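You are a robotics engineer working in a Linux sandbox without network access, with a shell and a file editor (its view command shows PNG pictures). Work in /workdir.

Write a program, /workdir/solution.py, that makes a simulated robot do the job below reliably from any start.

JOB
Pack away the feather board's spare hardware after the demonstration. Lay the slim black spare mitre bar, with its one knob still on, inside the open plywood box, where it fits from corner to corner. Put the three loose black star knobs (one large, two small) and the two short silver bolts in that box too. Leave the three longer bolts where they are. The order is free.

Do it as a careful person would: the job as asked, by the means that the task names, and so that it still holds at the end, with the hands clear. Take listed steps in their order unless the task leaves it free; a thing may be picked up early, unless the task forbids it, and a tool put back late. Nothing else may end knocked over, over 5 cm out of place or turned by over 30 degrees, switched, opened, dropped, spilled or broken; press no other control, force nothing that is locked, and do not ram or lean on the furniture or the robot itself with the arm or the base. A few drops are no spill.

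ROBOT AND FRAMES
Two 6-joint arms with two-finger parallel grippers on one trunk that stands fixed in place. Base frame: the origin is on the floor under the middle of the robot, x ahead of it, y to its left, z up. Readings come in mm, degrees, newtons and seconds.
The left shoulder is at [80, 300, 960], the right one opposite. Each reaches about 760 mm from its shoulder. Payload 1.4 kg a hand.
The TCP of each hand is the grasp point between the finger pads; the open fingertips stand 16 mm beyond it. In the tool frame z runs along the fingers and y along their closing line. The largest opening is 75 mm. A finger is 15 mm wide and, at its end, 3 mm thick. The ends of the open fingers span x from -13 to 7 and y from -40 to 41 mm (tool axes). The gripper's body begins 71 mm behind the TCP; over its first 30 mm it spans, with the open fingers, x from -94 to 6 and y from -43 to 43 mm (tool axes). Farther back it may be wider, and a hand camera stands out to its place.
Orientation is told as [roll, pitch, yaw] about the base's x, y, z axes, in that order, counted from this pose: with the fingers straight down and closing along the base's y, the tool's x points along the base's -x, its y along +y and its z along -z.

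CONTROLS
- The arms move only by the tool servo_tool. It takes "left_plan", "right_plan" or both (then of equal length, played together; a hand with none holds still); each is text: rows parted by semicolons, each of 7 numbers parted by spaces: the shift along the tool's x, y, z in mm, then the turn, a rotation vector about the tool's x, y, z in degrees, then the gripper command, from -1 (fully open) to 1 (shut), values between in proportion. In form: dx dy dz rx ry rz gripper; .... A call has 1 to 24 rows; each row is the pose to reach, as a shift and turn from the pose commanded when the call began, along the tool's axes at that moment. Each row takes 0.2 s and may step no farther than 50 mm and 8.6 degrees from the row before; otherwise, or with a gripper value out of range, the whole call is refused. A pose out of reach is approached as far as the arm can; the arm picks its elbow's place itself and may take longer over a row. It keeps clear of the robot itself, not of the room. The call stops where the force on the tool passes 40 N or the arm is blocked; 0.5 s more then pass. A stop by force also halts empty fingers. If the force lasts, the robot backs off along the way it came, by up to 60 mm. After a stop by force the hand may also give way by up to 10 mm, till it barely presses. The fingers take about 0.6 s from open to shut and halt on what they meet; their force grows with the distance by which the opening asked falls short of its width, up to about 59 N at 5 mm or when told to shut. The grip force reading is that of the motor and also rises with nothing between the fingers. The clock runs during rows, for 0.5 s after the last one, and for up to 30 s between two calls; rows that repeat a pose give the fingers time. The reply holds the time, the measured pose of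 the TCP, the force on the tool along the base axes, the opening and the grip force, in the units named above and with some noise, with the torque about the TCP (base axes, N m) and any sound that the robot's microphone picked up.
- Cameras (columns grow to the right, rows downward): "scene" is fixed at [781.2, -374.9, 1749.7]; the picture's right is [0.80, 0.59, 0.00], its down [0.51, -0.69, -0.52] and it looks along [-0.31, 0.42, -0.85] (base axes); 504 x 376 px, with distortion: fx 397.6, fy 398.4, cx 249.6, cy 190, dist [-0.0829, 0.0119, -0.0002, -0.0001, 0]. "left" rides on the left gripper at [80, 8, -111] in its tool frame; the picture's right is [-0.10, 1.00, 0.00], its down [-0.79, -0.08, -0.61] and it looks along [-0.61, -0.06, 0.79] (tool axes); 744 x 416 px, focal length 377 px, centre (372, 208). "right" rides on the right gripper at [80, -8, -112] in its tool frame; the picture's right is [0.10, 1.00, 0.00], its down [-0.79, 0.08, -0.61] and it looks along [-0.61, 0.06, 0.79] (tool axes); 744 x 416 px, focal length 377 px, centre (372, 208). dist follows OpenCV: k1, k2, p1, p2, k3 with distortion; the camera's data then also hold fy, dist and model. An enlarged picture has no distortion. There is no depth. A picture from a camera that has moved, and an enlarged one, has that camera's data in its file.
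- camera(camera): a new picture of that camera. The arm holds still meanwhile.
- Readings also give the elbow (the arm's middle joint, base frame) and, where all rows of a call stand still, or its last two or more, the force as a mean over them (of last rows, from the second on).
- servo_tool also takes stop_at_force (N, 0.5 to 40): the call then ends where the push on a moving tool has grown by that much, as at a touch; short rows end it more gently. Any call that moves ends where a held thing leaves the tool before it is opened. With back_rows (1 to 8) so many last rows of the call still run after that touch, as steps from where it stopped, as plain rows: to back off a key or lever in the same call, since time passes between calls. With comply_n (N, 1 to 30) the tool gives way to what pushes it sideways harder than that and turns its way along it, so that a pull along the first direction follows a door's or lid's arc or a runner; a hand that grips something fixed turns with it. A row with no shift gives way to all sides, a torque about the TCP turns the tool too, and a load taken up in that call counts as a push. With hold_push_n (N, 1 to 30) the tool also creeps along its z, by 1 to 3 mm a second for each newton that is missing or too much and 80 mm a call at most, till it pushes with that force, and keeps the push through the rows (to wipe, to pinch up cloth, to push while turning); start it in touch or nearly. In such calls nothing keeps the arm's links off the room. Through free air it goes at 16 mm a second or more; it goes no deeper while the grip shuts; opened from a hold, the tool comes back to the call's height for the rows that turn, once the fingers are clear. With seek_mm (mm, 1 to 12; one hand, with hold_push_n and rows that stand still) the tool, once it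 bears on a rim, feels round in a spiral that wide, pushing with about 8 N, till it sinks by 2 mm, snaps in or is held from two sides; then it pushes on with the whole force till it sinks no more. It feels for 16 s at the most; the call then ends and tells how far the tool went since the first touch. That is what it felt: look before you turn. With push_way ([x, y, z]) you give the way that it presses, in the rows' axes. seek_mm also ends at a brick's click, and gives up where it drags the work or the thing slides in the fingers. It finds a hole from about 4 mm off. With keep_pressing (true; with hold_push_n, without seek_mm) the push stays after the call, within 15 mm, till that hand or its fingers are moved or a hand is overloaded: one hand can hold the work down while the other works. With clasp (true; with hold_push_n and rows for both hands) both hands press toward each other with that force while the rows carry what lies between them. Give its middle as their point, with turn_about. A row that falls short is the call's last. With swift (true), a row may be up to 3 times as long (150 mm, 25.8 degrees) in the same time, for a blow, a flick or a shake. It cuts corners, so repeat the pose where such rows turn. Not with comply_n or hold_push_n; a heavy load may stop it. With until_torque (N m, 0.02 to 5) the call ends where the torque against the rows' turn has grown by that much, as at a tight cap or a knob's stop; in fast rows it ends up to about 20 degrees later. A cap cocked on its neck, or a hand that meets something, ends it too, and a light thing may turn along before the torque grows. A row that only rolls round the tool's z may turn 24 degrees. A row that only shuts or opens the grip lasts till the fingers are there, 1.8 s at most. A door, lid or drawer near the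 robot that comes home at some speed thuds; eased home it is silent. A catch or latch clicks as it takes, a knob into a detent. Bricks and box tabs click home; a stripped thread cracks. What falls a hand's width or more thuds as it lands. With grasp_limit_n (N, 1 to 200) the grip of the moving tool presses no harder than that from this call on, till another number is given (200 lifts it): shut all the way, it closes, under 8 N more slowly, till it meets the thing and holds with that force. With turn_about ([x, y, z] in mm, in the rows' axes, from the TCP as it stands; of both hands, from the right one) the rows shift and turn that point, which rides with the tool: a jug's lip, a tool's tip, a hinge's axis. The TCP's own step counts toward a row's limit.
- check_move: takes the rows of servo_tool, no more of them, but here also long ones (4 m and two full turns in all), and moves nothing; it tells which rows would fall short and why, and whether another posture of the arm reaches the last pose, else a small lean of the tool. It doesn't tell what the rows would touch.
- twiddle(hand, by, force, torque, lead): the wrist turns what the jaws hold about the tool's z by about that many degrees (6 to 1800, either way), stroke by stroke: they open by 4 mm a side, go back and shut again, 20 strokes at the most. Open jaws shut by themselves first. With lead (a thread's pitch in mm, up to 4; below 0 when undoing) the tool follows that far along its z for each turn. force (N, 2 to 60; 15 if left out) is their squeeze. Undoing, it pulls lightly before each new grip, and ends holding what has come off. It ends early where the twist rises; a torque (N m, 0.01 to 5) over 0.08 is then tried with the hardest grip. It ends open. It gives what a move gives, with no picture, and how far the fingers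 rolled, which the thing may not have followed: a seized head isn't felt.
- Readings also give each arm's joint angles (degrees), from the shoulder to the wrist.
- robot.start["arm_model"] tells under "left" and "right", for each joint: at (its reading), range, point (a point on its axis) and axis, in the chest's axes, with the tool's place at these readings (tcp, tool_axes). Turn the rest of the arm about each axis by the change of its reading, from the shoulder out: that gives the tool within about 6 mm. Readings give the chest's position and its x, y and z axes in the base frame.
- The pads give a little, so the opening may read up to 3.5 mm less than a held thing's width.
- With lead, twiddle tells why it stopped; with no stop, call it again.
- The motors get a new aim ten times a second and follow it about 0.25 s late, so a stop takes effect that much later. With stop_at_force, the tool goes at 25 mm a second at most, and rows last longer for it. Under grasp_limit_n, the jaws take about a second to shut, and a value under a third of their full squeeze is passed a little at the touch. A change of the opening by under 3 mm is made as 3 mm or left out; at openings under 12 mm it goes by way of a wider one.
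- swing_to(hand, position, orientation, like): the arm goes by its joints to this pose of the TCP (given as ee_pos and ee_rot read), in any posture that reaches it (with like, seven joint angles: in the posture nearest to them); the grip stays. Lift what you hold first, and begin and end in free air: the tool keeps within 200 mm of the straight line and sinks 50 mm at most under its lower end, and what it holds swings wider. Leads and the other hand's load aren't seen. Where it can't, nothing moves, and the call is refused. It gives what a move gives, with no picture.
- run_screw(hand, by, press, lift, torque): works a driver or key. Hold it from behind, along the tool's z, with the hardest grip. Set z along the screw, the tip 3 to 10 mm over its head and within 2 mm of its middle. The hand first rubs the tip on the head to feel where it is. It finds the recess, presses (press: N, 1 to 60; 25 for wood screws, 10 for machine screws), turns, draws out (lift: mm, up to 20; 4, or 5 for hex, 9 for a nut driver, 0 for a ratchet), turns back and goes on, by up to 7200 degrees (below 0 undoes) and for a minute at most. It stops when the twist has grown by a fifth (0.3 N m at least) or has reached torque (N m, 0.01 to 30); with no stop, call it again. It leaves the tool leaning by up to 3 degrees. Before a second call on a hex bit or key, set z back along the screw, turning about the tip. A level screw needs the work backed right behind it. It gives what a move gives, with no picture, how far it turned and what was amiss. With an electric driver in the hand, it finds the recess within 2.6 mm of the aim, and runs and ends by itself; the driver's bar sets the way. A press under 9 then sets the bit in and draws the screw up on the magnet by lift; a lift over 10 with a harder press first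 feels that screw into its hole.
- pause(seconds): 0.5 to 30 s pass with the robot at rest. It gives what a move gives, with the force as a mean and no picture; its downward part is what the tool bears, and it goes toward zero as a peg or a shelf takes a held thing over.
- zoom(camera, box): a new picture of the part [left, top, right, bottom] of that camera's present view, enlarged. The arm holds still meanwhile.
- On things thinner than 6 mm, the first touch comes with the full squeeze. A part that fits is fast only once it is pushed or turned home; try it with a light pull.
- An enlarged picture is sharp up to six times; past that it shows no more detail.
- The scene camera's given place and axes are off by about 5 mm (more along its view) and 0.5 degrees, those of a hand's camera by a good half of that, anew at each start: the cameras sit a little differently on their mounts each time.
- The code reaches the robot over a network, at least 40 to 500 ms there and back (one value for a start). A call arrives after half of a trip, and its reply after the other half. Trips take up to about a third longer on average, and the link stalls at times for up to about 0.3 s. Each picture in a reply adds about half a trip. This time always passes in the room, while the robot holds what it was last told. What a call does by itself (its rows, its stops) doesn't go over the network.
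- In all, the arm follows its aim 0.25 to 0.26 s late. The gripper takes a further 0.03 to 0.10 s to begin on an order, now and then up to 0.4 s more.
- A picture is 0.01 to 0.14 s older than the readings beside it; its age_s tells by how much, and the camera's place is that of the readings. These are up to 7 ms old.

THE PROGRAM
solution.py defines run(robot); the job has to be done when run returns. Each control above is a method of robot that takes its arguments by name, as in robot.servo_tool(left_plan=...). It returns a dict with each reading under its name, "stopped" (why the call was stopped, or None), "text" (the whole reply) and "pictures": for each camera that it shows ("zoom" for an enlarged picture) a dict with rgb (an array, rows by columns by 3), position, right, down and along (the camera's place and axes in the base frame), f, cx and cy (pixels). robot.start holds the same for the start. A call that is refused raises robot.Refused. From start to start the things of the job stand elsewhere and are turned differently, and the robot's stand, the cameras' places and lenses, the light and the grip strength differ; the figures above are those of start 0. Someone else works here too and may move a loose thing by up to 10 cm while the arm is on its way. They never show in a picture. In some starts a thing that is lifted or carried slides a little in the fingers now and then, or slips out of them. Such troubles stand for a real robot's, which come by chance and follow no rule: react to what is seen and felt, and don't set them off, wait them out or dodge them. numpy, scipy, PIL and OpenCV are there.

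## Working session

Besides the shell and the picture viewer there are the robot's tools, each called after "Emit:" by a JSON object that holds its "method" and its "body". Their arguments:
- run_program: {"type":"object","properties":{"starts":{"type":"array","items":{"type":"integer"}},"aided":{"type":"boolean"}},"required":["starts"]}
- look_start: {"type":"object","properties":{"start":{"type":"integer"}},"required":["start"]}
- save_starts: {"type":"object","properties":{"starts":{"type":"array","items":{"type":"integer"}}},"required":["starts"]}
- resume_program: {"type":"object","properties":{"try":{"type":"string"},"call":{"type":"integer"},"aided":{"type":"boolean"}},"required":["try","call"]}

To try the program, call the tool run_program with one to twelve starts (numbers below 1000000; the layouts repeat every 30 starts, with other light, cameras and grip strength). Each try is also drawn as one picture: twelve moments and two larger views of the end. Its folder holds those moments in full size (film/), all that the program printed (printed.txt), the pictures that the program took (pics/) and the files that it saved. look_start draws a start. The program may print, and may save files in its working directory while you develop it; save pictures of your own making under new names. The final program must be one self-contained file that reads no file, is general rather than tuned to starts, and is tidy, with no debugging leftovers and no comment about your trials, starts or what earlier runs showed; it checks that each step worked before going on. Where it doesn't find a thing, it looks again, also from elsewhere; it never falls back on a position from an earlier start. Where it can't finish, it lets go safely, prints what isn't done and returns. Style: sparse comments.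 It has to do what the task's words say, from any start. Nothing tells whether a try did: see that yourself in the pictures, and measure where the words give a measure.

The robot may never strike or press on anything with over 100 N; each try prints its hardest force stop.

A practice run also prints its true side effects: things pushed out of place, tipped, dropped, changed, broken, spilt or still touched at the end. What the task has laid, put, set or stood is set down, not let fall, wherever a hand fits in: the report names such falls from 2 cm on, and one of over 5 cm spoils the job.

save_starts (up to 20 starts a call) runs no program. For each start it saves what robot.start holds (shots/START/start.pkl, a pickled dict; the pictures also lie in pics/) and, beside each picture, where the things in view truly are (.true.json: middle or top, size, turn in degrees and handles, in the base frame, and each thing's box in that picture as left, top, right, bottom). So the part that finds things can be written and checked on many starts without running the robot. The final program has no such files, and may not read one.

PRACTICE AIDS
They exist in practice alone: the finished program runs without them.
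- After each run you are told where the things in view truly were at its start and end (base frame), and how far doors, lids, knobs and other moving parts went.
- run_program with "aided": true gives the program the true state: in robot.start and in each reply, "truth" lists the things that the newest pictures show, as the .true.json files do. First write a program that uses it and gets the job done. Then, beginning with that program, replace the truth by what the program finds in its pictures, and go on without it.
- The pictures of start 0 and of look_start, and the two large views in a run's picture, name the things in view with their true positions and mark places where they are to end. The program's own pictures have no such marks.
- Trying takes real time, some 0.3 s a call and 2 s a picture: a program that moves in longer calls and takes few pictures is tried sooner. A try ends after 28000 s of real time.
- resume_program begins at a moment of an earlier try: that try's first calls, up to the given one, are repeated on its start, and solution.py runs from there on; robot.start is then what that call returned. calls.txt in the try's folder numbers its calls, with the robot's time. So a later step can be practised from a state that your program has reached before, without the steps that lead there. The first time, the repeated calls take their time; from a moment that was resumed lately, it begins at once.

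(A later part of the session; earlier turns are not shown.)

```bash
cd /workdir && cat src/a_geometry.py src/b_view.py
```

```text
"""Pack the spare mitre bar, three star knobs and two short bolts into the plywood box.

Lengths are in mm, angles in degrees, poses are 4x4 matrices in the base frame.
"""
import copy
from collections import Counter, namedtuple

import cv2
import numpy as np
from scipy.ndimage import map_coordinates
from scipy.optimize import least_squares
from scipy.spatial.transform import Rotation

TABLE_Z, PANEL_Z, FLOOR_Z, RIM_Z = 870.0, 890.0, 875.0, 933.0
BOARD_Z, HOVER_Z = 1022.0, 980.0
PANEL_HALF = (203.0, 123.0)
BOX_OUTER, BOX_INNER = (105.0, 87.5), (100.0, 82.5)
BAR_BALANCE = 16.0
RANDOM = np.random.default_rng(0)


# ---------------------------------------------------------------- geometry

def frame(position=(0, 0, 0), rotation=None):
    position = np.asarray(position, float)
    rotation = np.eye(3) if rotation is None else rotation
    pose = np.zeros(np.broadcast_shapes(position.shape[:-1], rotation.shape[:-2]) + (4, 4))
    pose[..., :3, :3], pose[..., :3, 3], pose[..., 3, 3] = rotation, position, 1
    return pose


def turn(axes, *angles):
    angles = np.stack(np.broadcast_arrays(*angles), -1)
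    spin = Rotation.from_euler(axes, angles.reshape(-1, len(axes)), degrees=True)
    return spin.as_matrix().reshape(angles.shape[:-1] + (3, 3))


def flat(x, y, z, yaw):
    return frame(np.stack(np.broadcast_arrays(x, y, z), -1), turn('z', yaw))


def carry(pose, points):
    return points @ np.swapaxes(pose[..., :3, :3], -1, -2) + pose[..., None, :3, 3]


def inverse(pose):
    return np.linalg.inv(pose)


def shifted(pose, by):
    pose = pose.copy()
    pose[..., :3, 3] += by
    return pose


def nudged(pose, step, pivot):
    """The pose after a shift step[:3] and a turn step[3:] about the pivot."""
    spin = Rotation.from_rotvec(step[..., 3:], degrees=True).as_matrix()
    return frame(pivot + step[..., :3] - spin @ pivot, spin) @ pose


def difference(a, b):
    spin = Rotation.from_matrix(a[..., :3, :3] @ np.swapaxes(b[..., :3, :3], -1, -2))
    return np.concatenate([a[..., :3, 3] - b[..., :3, 3], spin.as_rotvec(degrees=True)], -1)


def yaw_of(pose):
    return np.degrees(np.arctan2(pose[..., 1, 0], pose[..., 0, 0]))


def tilt_of(pose):
    return np.degrees(np.arccos(np.clip(pose[..., 2, 2], -1, 1)))


def levelled(pose, z):
    return flat(pose[0, 3], pose[1, 3], z, yaw_of(pose))


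def apart(a, b):
    return np.hypot(*(a[:2, 3] - b[:2, 3]))


def wrap(angle, period):
    return (angle + period / 2) % period - period / 2


def unit(v):
    return v / np.maximum(np.linalg.norm(v, axis=-1, keepdims=True), 1e-9)


def grid(*axes):
    return [a.ravel().astype(float) for a in np.meshgrid(*axes, indexing='ij')]


def rectangle(x0, x1, y0, y1, step=None):
    """Counter-clockwise outline, with a point about every step."""
    corners = np.array([[x0, y0], [x1, y0], [x1, y1], [x0, y1]], float)
    if step is None:
        return corners
    return np.vstack([np.linspace(a, b, int(np.ceil(np.linalg.norm(b - a) / step)), endpoint=False)
                      for a, b in zip(corners, np.roll(corners, -1, 0))])


def centred(half, step=None):
    return rectangle(-half[0], half[0], -half[1], half[1], step)


def circle(radius, x=0.0, y=0.0, count=16):
    angle = np.linspace(0, 2 * np.pi, count, endpoint=False)
    return np.c_[x + radius * np.cos(angle), y + radius * np.sin(angle)]


def at_height(outline, z):
    return np.c_[outline, np.full(len(outline), z)]


def prism(outline, *heights):
    return np.vstack([at_height(outline, z) for z in heights])


# ---------------------------------------------------------------- shapes

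def walls(inner, outer, low):
    return [(-outer[0], outer[0], inner[1], outer[1], 0, low, 0), (-outer[0], outer[0], -outer[1], -inner[1], 0, low, 0),
            (inner[0], outer[0], -outer[1], outer[1], 0, low, 0), (-outer[0], -inner[0], -outer[1], outer[1], 0, low, 0)]


# Upright solids: a rectangle x0, x1, y0, y1, grown by a radius, between two heights.
SHAPES = {
    'bar': [(-107.5, 107.5, -9.5, 9.5, 0, 0, 9.5), (88, 88, 0, 0, 27, 15, 41), (88, 88, 0, 0, 4, 41, 56)],
    'large knob': [(0, 0, 0, 0, 10, 0, 14), (0, 0, 0, 0, 26.5, 14, 30)],
    'small knob': [(0, 0, 0, 0, 9, 0, 12), (-9, 9, -9, 9, 9, 12, 27)],
    'short bolt': [(-17, 12, -4, 4, 0, 0, 9), (12, 17, -6.5, 6.5, 0, 0, 12)],
    'long bolt': [(-30, 25, -4, 4, 0, 0, 9), (25, 30, -6.5, 6.5, 0, 0, 12)],
    'box': walls(BOX_INNER, BOX_OUTER, TABLE_Z - RIM_Z),
    'panel': [(-PANEL_HALF[0], PANEL_HALF[0], -PANEL_HALF[1], PANEL_HALF[1], 0, TABLE_Z - PANEL_Z, 0)],
    'tall board': [(-20, 272, -23, 19, 0, -152, -24), (34, 258, -54, -23, 0, -152, -36), (16, 34, -42, -23, 0, -152, -36),
                   (0, 0, 0, 0, 27, -24, 1), (200, 200, 0, 0, 27, -24, 1), (52, 172, -16, 16, 0, -24, 52),
                   (85, 230, 19, 32, 0, -152, -62)],
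}


# How each kind is gripped: the place along it and the height, the range of widths that it reads
# between the fingers, and the period of its equivalent headings.
Hold = namedtuple('Hold', 'along height widths period')
HOLDS = {
    'bar': Hold(BAR_BALANCE, 5, (14, 23), 180),
    'large knob': Hold(0, 22, (38, 57), 36),
    'small knob': Hold(0, 20.5, (28, 47), 90),
    'short bolt': Hold(-4, 4, (3, 14.5), 180),
}


def grip_point(kind):
    return np.array([HOLDS[kind].along, 0, HOLDS[kind].height], float)


def outline(solid, step=None):
    x0, x1, y0, y1, radius = solid[:5]
    if not radius:
        return rectangle(x0, x1, y0, y1, step)
    ring = circle(radius, count=20 if step is None else max(8, int(6.3 * radius / step)))
    return ring + np.where(ring > 0, (x1, y1), (x0, y0))


class Body:
    def __init__(self, kind, pose, solids=None):
        self.kind, self.pose, self.solids = kind, pose, solids or SHAPES[kind]
        self.height = max(solid[6] for solid in self.solids)

    @property
    def place(self):
        return self.pose[:3, 3]

    @property
    def askew(self):
        return self.pose[2, 2] < 0.99999

    def cloud(self, step=7):
        return np.vstack([prism(outline(solid, step), *solid[5:]) for solid in self.solids])

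    def blocks(self):
        return [carry(self.pose, prism(outline(solid), *solid[5:])) for solid in self.solids]

    def gap(self, clouds, far=30.0):
        """Least distance from each cloud of points, below zero where they overlap."""
        points, gaps = clouds.reshape(-1, 3), np.full(len(clouds), far)
        for block, (x0, x1, y0, y1, radius, foot, top) in zip(self.blocks(), self.solids):
            near = np.flatnonzero(points[:, 2] < block[:, 2].max() + far)
            near = near[((points[near, :2] > block[:, :2].min(0) - far)
                         & (points[near, :2] < block[:, :2].max(0) + far)).all(1)]
            x, y, z = carry(inverse(self.pose), points[near]).T
            dx, dy = np.maximum(x0 - x, x - x1), np.maximum(y0 - y, y - y1)
            beside = corner_distance(dx, dy) - radius
            over = np.maximum(z - top, foot - z) if self.askew else z - top
            np.minimum.at(gaps, near // clouds.shape[1], corner_distance(beside, over))
        return gaps


def corner_distance(a, b):
    return np.hypot(np.maximum(a, 0), np.maximum(b, 0)) + np.minimum(np.maximum(a, b), 0)


FINGER_Z = (-62, -52, -42, -22, -2, 16)
FINGER_FRONT = (-94, -92, -62, -40, -22, -6)
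FINGER_THICK = (28, 28, 25, 17, 9, 3.5)
FINGERS_DOWN = np.diag([-1.0, 1.0, -1.0])
WIDEST = 75.0


def attitude(heading, lean, sway=0.0):
    """Fingers leaning toward the heading and swayed to its left, closing across it."""
    return turn('ZXY', heading, sway, -np.asarray(lean)) @ FINGERS_DOWN


def finger_slice(z, opening, side, step=None):
    front, thick = np.interp(z, FINGER_Z, FINGER_FRONT), np.interp(z, FINGER_Z, FINGER_THICK)
    return at_height(rectangle(front, 6, opening / 2, opening / 2 + thick, step) * [1, side], z)


def hand_blocks(opening):
    """Convex parts of the gripper that its own camera sees, in the tool frame."""
    parts = [np.vstack([finger_slice(a, opening, side), finger_slice(b, opening, side)])
             for side in (1, -1) for a, b in zip(FINGER_Z, FINGER_Z[1:])]
    half = max(46, opening / 2 + 28)
    return parts + [prism(rectangle(-94, 8, -half, half), -60, -86)]


def hand_cloud(step):
    """Points on the shut hand in the tool frame, and the way each moves as it opens."""
    finger = np.vstack([finger_slice(z, 0, 1, 1.6 * step) for z in np.arange(16, -63, -step)])
    rigid = np.vstack([prism(rectangle(-94, 8, -46, 46, 2 * step), -62, -86),
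                       prism(circle(30, -44, count=10), -110, -135, -160, -190),
                       prism(rectangle(75, 99, -20, 20, 12), -108, -132),
                       prism(rectangle(0, 75, -12, 12, 15), -114)])
    sides = np.r_[np.ones(len(finger)), -np.ones(len(finger)), np.zeros(len(rigid))]
    return np.vstack([finger, finger * [1, -1, 1], rigid]), np.outer(sides, [0, 0.5, 0])


WRIST_MOTOR = prism(circle(31, y=-168, count=10), -75, -110, -146)[:, [2, 0, 1]]


# ---------------------------------------------------------------- kinematics

class Chain:
    def __init__(self, model, chest):
        self.joints = [i for i, axis in enumerate(model['axis']) if any(axis)]
        self.rest = np.array(model['at'], float)[self.joints]
        self.limits = np.array(model['range'], float)[self.joints]
        self.points = np.array(model['point'], float)[self.joints] + chest
        self.axes = unit(np.array(model['axis'], float)[self.joints])
        self.tool = frame(np.add(model['tcp'], chest),
                          Rotation.from_matrix(np.array(model['tool_axes']).T).as_matrix())

    def links(self, q):
        """Each link's displacement from the rest posture, for postures q (n by 6)."""
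        out, pose = [], np.eye(4)
        for axis, point, angle in zip(self.axes, self.points, np.radians(q - self.rest).T):
            spin = Rotation.from_rotvec(angle[:, None] * axis).as_matrix()
            pose = pose @ frame(point - spin @ point, spin)
            out.append(pose)
        return np.stack(out, 1)

    def pose(self, q):
        return (self.links(np.atleast_2d(q))[:, -1] @ self.tool).reshape(np.shape(q)[:-1] + (4, 4))

    def solve(self, goals, seed, rounds=14):
        q = np.array(np.broadcast_to(seed, (len(goals), 6)))
        weight = np.array([1, 1, 1, 2.5, 2.5, 2.5])
        for _ in range(rounds):
            links = self.links(q)
            pose = links[:, -1] @ self.tool
            error = difference(goals, pose) * weight
            axes = np.einsum('njab,jb->nja', links[..., :3, :3], self.axes)
            pivots = np.einsum('njab,jb->nja', links[..., :3, :3], self.points) + links[..., :3, 3]
            levers = np.radians(np.cross(axes, pose[:, None, :3, 3] - pivots))
            slope = np.concatenate([levers, axes], -1) * weight
            step = np.linalg.solve(slope @ np.swapaxes(slope, 1, 2) + 0.01 * np.eye(6),
                                   slope @ error[..., None])[..., 0]
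            q += step * np.minimum(1, 25 / (np.abs(step).max(1, keepdims=True) + 1e-9))
        return q, np.linalg.norm(error, axis=1) < 0.5


# ---------------------------------------------------------------- pictures

def camera_pose(picture):
    axes = np.array([picture['right'], picture['down'], picture['along']], float).T
    return frame(picture['position'], Rotation.from_matrix(axes).as_matrix())


def square(size):
    return np.ones((size, size), np.uint8)


def warmth(rgb):
    return (rgb[..., 0] - rgb[..., 2]) / (rgb[..., 0] + 25)


def lightness(rgb):
    return np.log(rgb.mean(-1) + 12)


class View:
    """A picture with its camera; `free` marks the pixels that show the room."""

    def __init__(self, picture, correction=np.eye(4)):
        self.rgb = np.array(picture['rgb'], np.float32)
        self.pose = correction @ camera_pose(picture)
        self.focal = np.array([picture['f'], picture.get('fy', picture['f'])])
        self.centre = np.array([picture['cx'], picture['cy']])
        self.lens = picture.get('dist')
        self.size = np.array(self.rgb.shape[1::-1])
        self.free = np.ones(self.rgb.shape[:2], np.uint8)

    def project(self, points):
        local = (points - self.pose[:3, 3]) @ self.pose[:3, :3]
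        xy = np.clip(local[..., :2] / np.maximum(local[..., 2:], 5), -20, 20)
        if self.lens is not None:
            r2 = np.minimum((xy ** 2).sum(-1, keepdims=True), 1.5)
            xy = xy * (1 + r2 * (self.lens[0] + r2 * (self.lens[1] + r2 * self.lens[4])))
        return xy * self.focal + self.centre - 0.5

    def lookup(self, image, pixels):
        column, row = np.moveaxis(np.rint(pixels).astype(int), -1, 0)
        inside = (column >= 0) & (row >= 0) & (column < self.size[0]) & (row < self.size[1])
        return image[row * inside, column * inside] * inside

    def sees(self, points):
        return self.lookup(self.free, self.project(points)) > 0

    def grain(self, point):
        """Size of a pixel at the point."""
        return np.linalg.norm(point - self.pose[:3, 3]) / self.focal[0]

    def shadow(self, blocks):
        """Mask of the pixels covered by convex blocks."""
        mask = np.zeros_like(self.free)
        for block in blocks:
            if ((block - self.pose[:3, 3]) @ self.pose[:3, 2]).max() > 5:
                hull = cv2.convexHull(np.rint(16 * self.project(block)).astype(np.int32))
                cv2.fillConvexPoly(mask, hull, 1, shift=4)
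        return mask

    def without(self, blocks, margin=2):
        view = copy.copy(self)
        view.free = self.free * (1 - cv2.dilate(self.shadow(blocks), square(2 * margin + 1)))
        return view

    def smooth(self, sigma):
        return cv2.GaussianBlur(self.rgb, (0, 0), sigma)


class Plan:
    """The top view of a level plane, put together from views; later ones lie on top."""

    def __init__(self, views, z, area, step):
        self.z, self.step = z, step
        x, y = np.meshgrid(np.arange(area[0], area[1], step), np.arange(area[2], area[3], step))
        self.points = np.stack([x, y, np.full_like(x, z)], -1)
        self.rgb = np.zeros(x.shape + (3,), np.float32)
        self.free, self.covered = np.zeros((2,) + x.shape, bool)
        for view in views:
            pixels = view.project(self.points).astype(np.float32)
            blur = 0.4 * step / view.grain(self.points[len(x) // 2, x.shape[1] // 2])
            part = cv2.remap(view.smooth(max(blur, 0.3)), pixels, None, cv2.INTER_LINEAR,
                             borderMode=cv2.BORDER_REPLICATE)
            free, covered = view.lookup(view.free, pixels) > 0, view.lookup(np.ones_like(view.free), pixels) > 0
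            use = free | covered & ~self.free | ~self.covered
            self.rgb[use] = part[use]
            self.free |= free
            self.covered |= covered

    def blurred(self, image, sigma):
        return cv2.GaussianBlur(image, (0, 0), sigma / self.step)

    def stencil(self, outlines, yaw=0.0):
        """Averaging kernel for what lies within an odd number of the outlines."""
        half = int(max(np.linalg.norm(o, axis=1).max() for o in outlines) / self.step) + 2
        kernel = np.zeros((8 * half + 4,) * 2, np.float32)
        cv2.fillPoly(kernel, [np.rint(4 * (o @ turn('z', yaw)[:2, :2].T / self.step + half) + 1.5).astype(np.int32)
                              for o in outlines], 1)
        kernel = cv2.resize(kernel, (2 * half + 1,) * 2, interpolation=cv2.INTER_AREA)
        return kernel / kernel.sum()

    def mean(self, image, outlines, yaw=0.0):
        return cv2.filter2D(image.astype(np.float32), -1, self.stencil(outlines, yaw), borderType=cv2.BORDER_CONSTANT)

    def seen_mean(self, image, outlines, yaw=0.0):
        """The mean over the visible part, and that part's share."""
        share = self.mean(self.free, outlines, yaw)
        return self.mean(image * self.free, outlines, yaw) / np.maximum(share, 0.02), share

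    def sample(self, image, points):
        column, row = np.moveaxis((points[..., :2] - self.points[0, 0, :2]) / self.step, -1, 0)
        return map_coordinates(image.astype(np.float32), [row, column], order=1)

    def peaks(self, score, yaws, spacing, least, count=8):
        """The best places as (value, pose), where score(yaw) is a map."""
        best, angles, found = np.full(self.free.shape, -np.inf), np.zeros(self.free.shape), []
        for yaw in yaws:
            values = score(yaw)
            angles[values > best] = yaw
            best = np.maximum(best, values)
        while len(found) < count and best.max() > least:
            at = np.unravel_index(best.argmax(), best.shape)
            found.append((float(best[at]), flat(*self.points[at], angles[at])))
            best[np.linalg.norm(self.points - self.points[at], axis=-1) < spacing] = -np.inf
        return found


def sides(half, count):
    """Points on a rectangle's sides, with the sides' directions and outward normals."""
    t = np.linspace(-0.94, 0.94, count)[:, None]
    points, along, outward = [], [], []
    for x, y in ((1, 0), (0, 1), (-1, 0), (0, -1)):
        points.append((np.array([x, y]) + t * [-y, x]) * half)
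        along.append(np.tile([-y, x, 0.0], (count, 1)))
        outward.append(np.tile([x, y, 0.0], (count, 1)))
    return at_height(np.vstack(points), 0.0), np.vstack(along), np.vstack(outward)


def rectangle_edges(*rectangles):
    """Edges of rectangles (half sizes, 1 if brighter outside or else -1)."""
    parts = [(*sides(half, 36), sign) for half, sign in rectangles]
    points, along, bright = (np.vstack(part) for part in zip(*[(p, a, sign * o) for p, a, o, sign in parts]))

    def edges(view, pose):
        pixels, ahead, aside = (view.project(carry(pose, points + step)) for step in (0, along, bright))
        normals = unit((ahead - pixels)[:, ::-1] * [1, -1])
        return points, normals * np.sign(((aside - pixels) * normals).sum(1))[:, None]

    return edges


def silhouette_edges(solids):
    """Edges of a dark body's outline."""
    points = np.vstack([prism(outline(solid, 2), *np.linspace(*solid[5:], 7 if solid[4] else 2)) for solid in solids])

    def edges(view, pose):
        mask = cv2.GaussianBlur(view.shadow(Body('', pose, solids).blocks()).astype(np.float32), (0, 0), 1.5)
        pixels = view.project(carry(pose, points))
        cover, down, right = (map_coordinates(image, pixels.T[::-1], order=1) for image in (mask, *np.gradient(mask)))
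        rim = np.flatnonzero((cover > 0.2) & (cover < 0.72))
        rim = rim[np.unique(pixels[rim] // 2, axis=0, return_index=True)[1]]
        return points[rim], -unit(np.c_[right, down][rim])

    return edges


def find_edges(view, image, pixels, normals, reach):
    """Search along the normals for the nearest strong step up in the image."""
    offsets = np.arange(-reach - 1, reach + 1.01, 0.25)
    line = pixels[:, None] + offsets[:, None] * normals[:, None]
    profile = map_coordinates(image, [line[..., 1], line[..., 0]], order=1, mode='nearest')
    step, offsets = profile[:, 8:] - profile[:, :-8], offsets[4:-4]
    best = (step * np.exp(-0.5 * (offsets / reach) ** 2)).argmax(1)
    seen = view.lookup(view.free, line).all(1)
    return pixels + offsets[best, None] * normals, seen, seen & (step[np.arange(len(best)), best] > 9)


Fit = namedtuple('Fit', 'pose share count')


def fit_edges(sights, edges, pose, spread, pivot, reaches):
    """Fit a pose to edges in sights, which are pairs of a view and a grey image.

    The spread of the shift and of the turn about the pivot is given along the pose's own axes.
    Returns the pose with the share and number of the visible edge points that agree.
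    """
    step, pivot, spread = np.zeros(6), carry(inverse(pose), pivot[None])[0], np.array(spread, float)

    def moved(step):
        return pose @ nudged(np.eye(4), step, pivot)

    def misfit(step):
        return np.concatenate([((view.project(carry(moved(step), points)) - found) * normals).sum(1)
                               for view, points, found, normals in matches])

    def cost(step):
        error = misfit(step) / max(0.7, reach / 5)
        return np.r_[np.sign(error) * np.sqrt(np.log1p(error ** 2)), 1.5 * step / spread]

    for reach in reaches:
        matches, visible = [], 0
        for view, image in sights:
            points, normals = edges(view, moved(step))
            found, seen, good = find_edges(view, image, view.project(carry(moved(step), points)), normals, reach)
            matches.append((view, points[good], found[good], normals[good]))
            visible += seen.sum()
        step = least_squares(cost, step, x_scale=spread, max_nfev=15).x
    agree = int((np.abs(misfit(step)) < 0.47 * reaches[-1]).sum())
    return Fit(moved(step), agree / max(visible, 1), agree)
```

```bash
cd /workdir && cat src/bb_find.py src/bc_fallen.py
```

```text
# ---------------------------------------------------------------- finding things

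RIM_EDGES = rectangle_edges((BOX_INNER, 1), (BOX_OUTER, -1))
BAR_SOLIDS = (SHAPES['bar'][:1] + [(88, 88, 0, 0, 10, 15, 27), (88, 88, 0, 0, 21.3, 26.5, 40.5)]
              + [(88 + x, 88 + x, y, y, 9.3, 26.5, 40.5) for x, y in circle(17.4, count=5)])


def around(place, reach):
    return place[0] - reach, place[0] + reach, place[1] - reach, place[1] + reach


def search_box(views, area):
    """Likely poses of the rim: a pale ring with plywood inside."""
    plan = Plan(views, RIM_Z, area, 2.0)
    ridge = np.minimum(cv2.morphologyEx(np.log(plan.rgb[..., 2] + 12), cv2.MORPH_TOPHAT, square(9)), 0.5) * plan.free
    wood = np.clip(warmth(plan.rgb), 0, 0.35) * plan.free

    def score(yaw):
        return (plan.mean(ridge, [centred(BOX_OUTER), centred(BOX_INNER)], yaw)
                + plan.mean(wood, [centred(np.subtract(BOX_INNER, 5))], yaw))

    return [pose for _, pose in plan.peaks(score, np.arange(0, 180, 2.0), 40, 0.15, 2)]


def align_box(view, box, spread, pivot):
    """Coarse fit of the rim in a view whose camera pose is uncertain."""
    rgb = view.smooth(0.8)
    width = int(np.clip(20 / view.grain(box[:3, 3]), 9, 45))
    ridge = cv2.morphologyEx(np.log(rgb[..., 2] + 12), cv2.MORPH_TOPHAT, square(width))
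    by_wood = cv2.dilate(cv2.erode((warmth(rgb) > 0.3).astype(np.uint8), square(3)), square(width))
    pale = (ridge > 0.3) & (by_wood > 0) & (rgb[..., 0] > 120) & (rgb[..., 0] >= rgb[..., 2])
    distance = cv2.distanceTransform((~pale).astype(np.uint8), cv2.DIST_L2, 3)
    points = sides(np.add(BOX_INNER, BOX_OUTER) / 2, 14)[0]
    steps = np.zeros((1, 6))
    for scale, cap in ((1, 40), (0.4, 25), (0.2, 14), (0.1, 8), (0.05, 5), (0.025, 4)):
        steps = steps[np.arange(6000) % len(steps)] + scale * np.array(spread) * RANDOM.normal(size=(6000, 6))
        pixels = view.project(carry(nudged(box, steps, pivot), points))
        miss = np.where(view.lookup(view.free, pixels) > 0, np.minimum(view.lookup(distance, pixels) / cap, 1), 0.55)
        steps = steps[np.argsort(miss.mean(1) + 0.004 * ((steps / spread) ** 2).sum(1))[:60]]
    return nudged(box, steps[0], pivot)


def fit_box(view, box, spread, pivot):
    return fit_edges([(view, view.smooth(0.7)[..., 1:].mean(-1))], RIM_EDGES, box, spread, pivot, (6, 4, 3))


def find_panel(view, area, square):
    """The walnut panel, which lies about square to the table."""
    plan = Plan([view], PANEL_Z, area, 4.0)
    red = np.clip(plan.rgb[..., 0] - plan.rgb[..., 2], 0, 40)

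    def score(yaw):
        inside, share = plan.seen_mean(red, [centred(PANEL_HALF)], yaw)
        outside = plan.seen_mean(red, [centred(PANEL_HALF), centred(np.add(PANEL_HALF, 24))], yaw)[0]
        return (inside - outside) * np.minimum(share / 0.4, 1)

    rgb, edges = view.smooth(0.9), rectangle_edges((PANEL_HALF, -1))
    fits = [fit_edges([(view, rgb[..., 0] - rgb[..., 2])], edges, pose, (15, 15, 0.1, 0.01, 0.01, 3), pose[:3, 3], (5, 3))
            for _, peak in plan.peaks(score, square + np.arange(-16, 17, 2.0), 50, 4, 3)
            for pose in peak @ flat(np.arange(-30, 31, 15), 0, 0, 0)]
    fit = max(fits, key=lambda fit: fit.share, default=None)
    if fit and fit.share > 0.4:
        return Body('panel', levelled(fit.pose, PANEL_Z))


def brass_map(plan):
    """How much each place looks like a knob's brass insert in its black head."""
    light = lightness(plan.rgb)
    centre = plan.mean(light, [circle(4.2)])
    ring = plan.stencil([circle(13), circle(8)])
    brightest = cv2.dilate(plan.blurred(light, 1.6), (ring > ring.max() / 2).astype(np.uint8))
    contrast = np.minimum(centre - plan.mean(light, [circle(12), circle(6.5)]), centre - brightest + 0.45)
    colour = plan.blurred(plan.rgb, 1.5)
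    golden = (warmth(colour) > 0.15) & (colour[..., 1] > 0.68 * colour[..., 0]) | (colour[..., 1] > 0.9 * plan.rgb.max())
    yellow = np.log((plan.rgb[..., 1] + 12) / (plan.rgb[..., 2] + 12))
    tint = plan.mean(yellow, [circle(3.6)]) - plan.mean(yellow, [circle(12), circle(6.5)])
    return (0.5 * contrast * golden + 2 * tint) * plan.free


def find_board(views, area):
    """The tall feather board: a black body with two knobs on top."""
    wide, plan = views[0], Plan(views, BOARD_Z, area, 1.0)
    light, brass, rated = lightness(wide.rgb), brass_map(plan), []
    brass_near = cv2.dilate(brass, square(5))
    for _, spot in plan.peaks(lambda _: brass, [0], 20, 0.45, 12):
        for yaw, along in zip(*grid(np.arange(-12, 13, 1.5), (0, -200))):
            board = Body('tall board', flat(*spot[:3, 3], yaw) @ frame((along, 0, 0)))
            inside = wide.shadow(board.blocks())
            if inside.sum() > 1000:
                beside = cv2.dilate(inside, square(9)) - inside
                knobs = plan.sample(brass_near, carry(board.pose, np.array([[0.0, 0, 0], [200, 0, 0]])))
                rated.append((light[beside > 0].mean() - light[inside > 0].mean() - light[inside > 0].std()
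                              + 0.2 * knobs.clip(0, 0.8).sum() - 0.012 * abs(yaw) + 0.0001 * along, board))
    if rated:
        return max(rated, key=lambda pair: pair[0])[1]


def knob_edges(kind):
    """Pairs of points just within and without a knob's outline and the holes in its lobes."""
    count, mean, swell, ring, first = (5, 24, 2.6, 17, 0) if kind == 'large knob' else (4, 19.2, -2.3, 13.3, 45)
    radius = mean + swell * np.cos(count * np.linspace(0, 2 * np.pi, 60, endpoint=False))
    holes = circle(ring, count=count) @ turn('z', first)[:2, :2].T
    return [at_height(np.vstack([circle(radius + out, count=60)] + [circle(4.6 + out, *at, 10) for at in holes]), 0)
            for out in (-1.2, 1.2)]


def find_knobs(views, z, area):
    plan = Plan(views, z + 28.5, area, 0.8)
    brass, light, found = brass_map(plan), lightness(plan.rgb), []
    for value, spot in plan.peaks(lambda _: brass, [0], 30, 0.5):
        poses, rated = flat(*spot[:2, 3], z, np.arange(0, 90, 2.0)), []
        for kind in ('large knob', 'small knob'):
            within, without = (plan.sample(light, carry(poses, points)) for points in knob_edges(kind))
            step = without - within
            match = np.minimum(np.abs(step), 0.3).mean(1) + 0.5 * np.clip(step, -0.3, 0.3).mean(1)
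            rated.append((match.max(), Body(kind, poses[match.argmax()])))
        knob = max(rated, key=lambda pair: pair[0])[1]
        ray = spot[:3, 3] - views[0].pose[:3, 3]
        knob.pose[:2, 3] += ray[:2] * (z + knob.height - plan.z) / ray[2]
        found.append((value, knob))
    return found


def brass_offset(view, knob):
    """How far across the line of sight the knob's insert appears from where it should be."""
    top = knob.place + [0, 0, knob.height]
    plan = Plan([view], top[2], around(top, 50), 0.8)
    brass, offsets = brass_map(plan), [np.full(3, np.inf)]
    for _, seen in plan.peaks(lambda _: brass, [0], 30, 0.5):
        ray, offset = unit(seen[:3, 3] - view.pose[:3, 3]), seen[:3, 3] - top
        offsets.append(offset - ray * (offset @ ray))
    return min(offsets, key=np.linalg.norm)


def fit_bar(view, pose, spread):
    """Fit the bar's outline; it may turn about the place where it is gripped."""
    pivot, knob = carry(pose, np.array([[BAR_BALANCE, 0, 5], [88, 0, 33]]))
    reaches = np.clip(np.array([9, 5, 2.5, 1.4]) / view.grain(knob), 3, 48)
    return fit_edges([(view, 60 * lightness(view.smooth(0.8)))], silhouette_edges(BAR_SOLIDS), pose, spread, pivot, reaches)


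def find_bars(views, z, area):
    plan = Plan(views, z + 8, area, 2.0)
    light = lightness(plan.rgb)

    def score(yaw):
        bar, share = plan.seen_mean(light, [rectangle(-100, 100, -7, 7)], yaw)
        beside = [plan.seen_mean(light, [rectangle(-60, 60, y, y + 6)], yaw)[0] for y in (-23, 17)]
        return np.minimum(np.minimum(*beside) - bar, 1.5) * np.minimum(share / 0.5, 1)

    found = []
    for _, line in plan.peaks(score, np.arange(0, 180, 2.0), 90, 0.25, 4):
        poses = [levelled(line, z) @ flat(along, 0, 0, yaw) for along, yaw in zip(*grid(np.arange(-60, 61, 5), (0, 180)))]
        view = max(views, key=lambda view: view.sees(carry(line, at_height(rectangle(-110, 110, -9, 9, 9), 0))).sum())
        pose = max(poses, key=lambda pose: darkness(view, Body('bar', pose, BAR_SOLIDS)))
        fit = fit_bar(view, pose, (10, 5, 0.1, 0.01, 0.01, 3))
        knob = carry(fit.pose, at_height(circle(20, 88), 35))
        if fit.count > 50 and fit.share > 0.75 and view.sees(knob).mean() > 0.6:
            found.append((fit.share + darkness(view, Body('bar', fit.pose, BAR_SOLIDS)), Body('bar', levelled(fit.pose, z))))
    return found


def darkness(view, body):
    """How much darker the picture is within the body's outline than around it."""
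    inside = view.shadow(body.blocks())
    beside = cv2.dilate(inside, square(2 * int(5 / view.grain(body.place)) + 3)) - inside
    inner, outer = (lightness(view.rgb[mask * view.free > 0]) for mask in (inside, beside))
    return outer.mean() - inner.mean() if min(len(inner), len(outer)) > 20 else 0.0


def bolt_score(plan, half):
    """For each yaw a map: a narrow ridge of this half length with a head, and none beyond its ends."""
    colours = np.log(plan.blurred(plan.rgb, 0.6) + 20)
    light, tint = colours.mean(-1), 2 * (colours[..., 0] - colours[..., 2])
    slopes = np.array([np.gradient(image, plan.step) for image in (light, tint)])
    steep = np.hypot(slopes[:, 0], slopes[:, 1]) + 1e-6
    edge = np.tanh(steep / 0.07) * (plan.free & (warmth(plan.rgb) < 0.3) & (plan.blurred(plan.rgb.mean(-1), 3) > 50))
    busy, hidden = plan.mean(edge.max(0), [circle(2.3)]), plan.mean(~plan.free, [circle(4)])

    def score(yaw):
        spin = turn('z', yaw)[:2, :2].astype(np.float32)

        def at(image, x, y=0):
            return np.roll(image, np.rint(spin @ [-x, -y] / plan.step).astype(int), (1, 0))

        facing = (slopes[:, 1] * spin[0, 1] + slopes[:, 0] * spin[1, 1]) / steep
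        across = edge * facing * np.square(np.square(facing))
        flanks = plan.mean(np.dstack([*across, *-across]).clip(0), [rectangle(-4, 4, -5, 5)], yaw)
        ridge = 3 * np.maximum(np.minimum(flanks[..., 0], flanks[..., 2]), np.minimum(flanks[..., 1], flanks[..., 3]))
        beyond = np.maximum(ridge, 0.6 * hidden)
        shank = [at(ridge, x) for x in np.linspace(5 - half, half - 9, int(half / 5))]
        return (0.4 * (np.min(shank, 0) + np.mean(shank, 0)) + 0.3 * np.minimum(at(busy, half - 3, 5), at(busy, half - 3, -5))
                - 0.7 * np.maximum(at(beyond, half + 7), at(beyond, -half - 7))
                - 0.08 * sum(at(busy, x, y) for x in (5 - half, -2) for y in (-8.5, 8.5)))

    return score


def find_bolts(views, z, area):
    plan, found = Plan(views, z + 4.5, np.add(area, (-30, 30, -30, 30)), 1.0), []
    within = np.pad(np.ones(np.subtract(plan.free.shape, 60), np.float32), 30)
    for kind, half, bonus in (('short bolt', 17, 0), ('long bolt', 29, 0.25)):
        score = bolt_score(plan, half)
        for _, rough in plan.peaks(lambda yaw: score(yaw) * within, np.arange(0, 360, 12.0), 12, 0.35, 5):
            near = Plan(views, z + 4.5, around(rough[:3, 3], half + 22), 0.6)
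            finer, close = bolt_score(near, half), np.linalg.norm(near.points - rough[:3, 3], axis=-1) < 7
            yaws = yaw_of(rough) + np.add(*grid(np.arange(-9, 10, 3), (0, 180)))
            for value, pose in near.peaks(lambda yaw: finer(yaw) * close, yaws, 14, 0.4, 1):
                found.append((value + bonus, Body(kind, levelled(pose, z))))
    return distinct(found)


def distinct(found):
    """Rated bodies, best first, without those that lie on better ones."""
    kept = []
    for value, body in sorted(found, key=lambda pair: -pair[0]):
        core = carry(body.pose, np.array([[x, 0, 4.0] for x in (-8, 0, 8)]))
        if all(other.gap(core[None])[0] > 2 for _, other in kept):
            kept.append((value, body))
    return kept


# ---------------------------------------------------------------- things that have fallen

def find_lumps(views, area):
    """Places of black things about as large as a knob."""
    plan = Plan(views, PANEL_Z + 15, area, 2.0)
    light = lightness(plan.rgb) + 3 * (warmth(plan.rgb) - 0.12).clip(0)
    centre, share = plan.seen_mean(light, [circle(12)])
    sectors = [plan.seen_mean(lightness(plan.rgb), [circle(9, x, y)]) for x, y in circle(38, count=8)]
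    steps = [np.where(seen > 0.3, np.tanh((mean - centre) / 0.5), 0.1) for mean, seen in sectors]
    score = np.sort(steps, 0)[1:6].mean(0) * np.minimum(share / 0.7, 1)
    return np.array([pose[:3, 3] for _, pose in plan.peaks(lambda _: score, [0], 35, 0.15, 7)])


def convex_parts(kind):
    """Corners of a dark thing's parts, each with the directions in which it shows an outline."""
    compass = np.arange(0, 360, 15)
    ring, lobe, count, first = (13, 8.6, 4, 45) if kind == 'small knob' else (17.4, 9.3, 5, 0)
    tip = circle(lobe, ring, count=10)[[-2, -1, 0, 1, 2]]
    head = np.vstack([tip @ spin[:2, :2].T for spin in turn('z', first + np.arange(count) * 360 / count)])
    x, top = SHAPES[kind][1][0], SHAPES[kind][1][6]
    parts = [(prism(head + [x, 0], top - 14.5, top - 1), compass)]
    if kind != 'bar':
        return parts + [(prism(circle(9.5, count=8), 0, 3), compass[::3])]
    cuts = [(x, (90, 270)) for x in np.arange(-102, 108, 12)] + [(-107.5, (140, 180, 220)), (107.5, (-40, 0, 40))]
    return parts + [(prism(np.array([[x, -9.5], [x, 9.5]]), 0, 9.5), np.array(directions)) for x, directions in cuts]


def outline_contrast(view, parts, poses, reach):
    """For each pose, how much darker the view is at this distance within the outline than without."""
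    def project(points):
        return view.project(carry(poses, points)) @ np.array([1, 1j])

    reach /= view.grain(poses[0, :3, 3])
    light = lightness(view.smooth(max(0.4 * reach, 0.7))) * view.free
    along, values = np.angle(project(np.array([[-50.0, 0, 0], [50, 0, 0]])) @ [-1, 1]), []
    for corners, directions in parts:
        normals, pixels = np.exp(1j * (along[:, None] + np.radians(directions))), project(corners)
        rim = np.take_along_axis(pixels, (pixels[:, :, None] * normals[:, None].conj()).real.argmax(1), 1)
        within, without = (view.lookup(light, np.stack([at.real, at.imag], -1))
                           for at in (rim - reach * normals, rim + reach * normals))
        step = np.where(within * without > 0, np.tanh((without - within) / 0.6), 0.1)
        values.append(0.5 * (step + np.minimum(step, np.roll(step, len(directions) // 2, 1))))
    return np.concatenate(values, 1).mean(1)


def brass_sign(view, kind, poses):
    """For each pose of a knob, how plainly its insert shows where it should."""
    tops = carry(poses, np.array([[0, 0, SHAPES[kind][1][6]]]))[:, 0]
    rgb = view.smooth(2 / view.grain(tops[0]))
    yellow = cv2.morphologyEx(np.log((rgb[..., 1] + 12) / (rgb[..., 2] + 12)), cv2.MORPH_TOPHAT,
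                              square(int(16 / view.grain(tops[0]))))
    facing = (unit(view.pose[:3, 3] - tops) * poses[:, :3, 2]).sum(1) > 0.15
    return np.tanh(view.lookup(yellow * view.free, view.project(tops)) / 0.2) * facing


def fit_outline(views, kind, poses, steps, cost):
    """The best match and its pose, bred from the poses by steps along and about the thing's own axes."""
    parts = convex_parts(kind)
    for reach, scatter in zip((7, 6, 5, 4, 3, 3, 2.5, 2.5, 2.5, 2.5), 0.8 ** np.arange(10)):
        values = np.mean([outline_contrast(view, parts, poses, reach)
                          + (0 if kind == 'bar' else 0.15 * brass_sign(view, kind, poses)) for view in views], 0) - cost(poses)
        best = poses[np.argsort(-values)[:int(300 * scatter)]]
        jumps = scatter * np.array(steps) * RANDOM.normal(size=(3000, 6)) * RANDOM.uniform(size=(3000, 6)) ** 2
        poses = np.concatenate([best, best[np.arange(3000) % len(best)] @ nudged(np.eye(4), jumps, grip_point(kind))])
    return values.max(), best[0]


def fit_fallen(views, kind, lumps, level):
    """Fit a thing that lies any way at one of the lumps; level tells the height of the ground."""
    cloud = Body(kind, np.eye(4)).cloud(25)
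    count, highest, steps = (60000, 965, (70, 9, 9, 50, 9, 9)) if kind == 'bar' else (20000, 930, (12, 12, 12, 40, 40, 40))
    if kind == 'bar':
        spins = turn('ZYX', *RANDOM.uniform(-1, 1, (3, count)) * [[180], [30], [180]])
        inner = np.outer(RANDOM.uniform(-90, 160, count).clip(None, 88), [1, 0, 0])
        inner[:, 2] = np.where(inner[:, 0] < 88, 5, 30)
    else:
        spins, inner = Rotation.from_quat(RANDOM.normal(size=(count, 4))).as_matrix(), np.array([[0, 0, 18.0]])
    places = lumps[np.arange(count) % len(lumps)]
    rays = places - views[0].pose[:3, 3]
    places = places + rays * (RANDOM.uniform(TABLE_Z + 5, highest, (count, 1)) - places[:, 2:]) / rays[:, 2:]
    places += RANDOM.normal(size=(count, 3)) * [7, 7, 0] - (spins @ inner[..., None])[..., 0]

    def cost(poses):
        points = carry(poses, cloud)
        gap = (points[..., 2] - level(points.reshape(-1, 3)).reshape(len(poses), -1)).min(1)
        return 0.01 * (-gap - 6).clip(0) + 0.002 * (gap - 4).clip(0, 25)

    value, pose = fit_outline(views, kind, frame(places, spins), steps, cost)
    return value, Body(kind, pose)


def refit(view, kind, pose, spread):
    """Fit a thing near its expected pose; the spread is given along and about its own axes."""
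    point = grip_point(kind)

    def cost(poses):
        change = difference(shifted(inverse(pose) @ poses @ frame(point), -point), np.eye(4))
        return 0.01 * ((change / spread) ** 2).sum(1)

    return fit_outline([view], kind, pose @ nudged(np.eye(4), RANDOM.normal(size=(4000, 6)) * spread, point), spread, cost)
```

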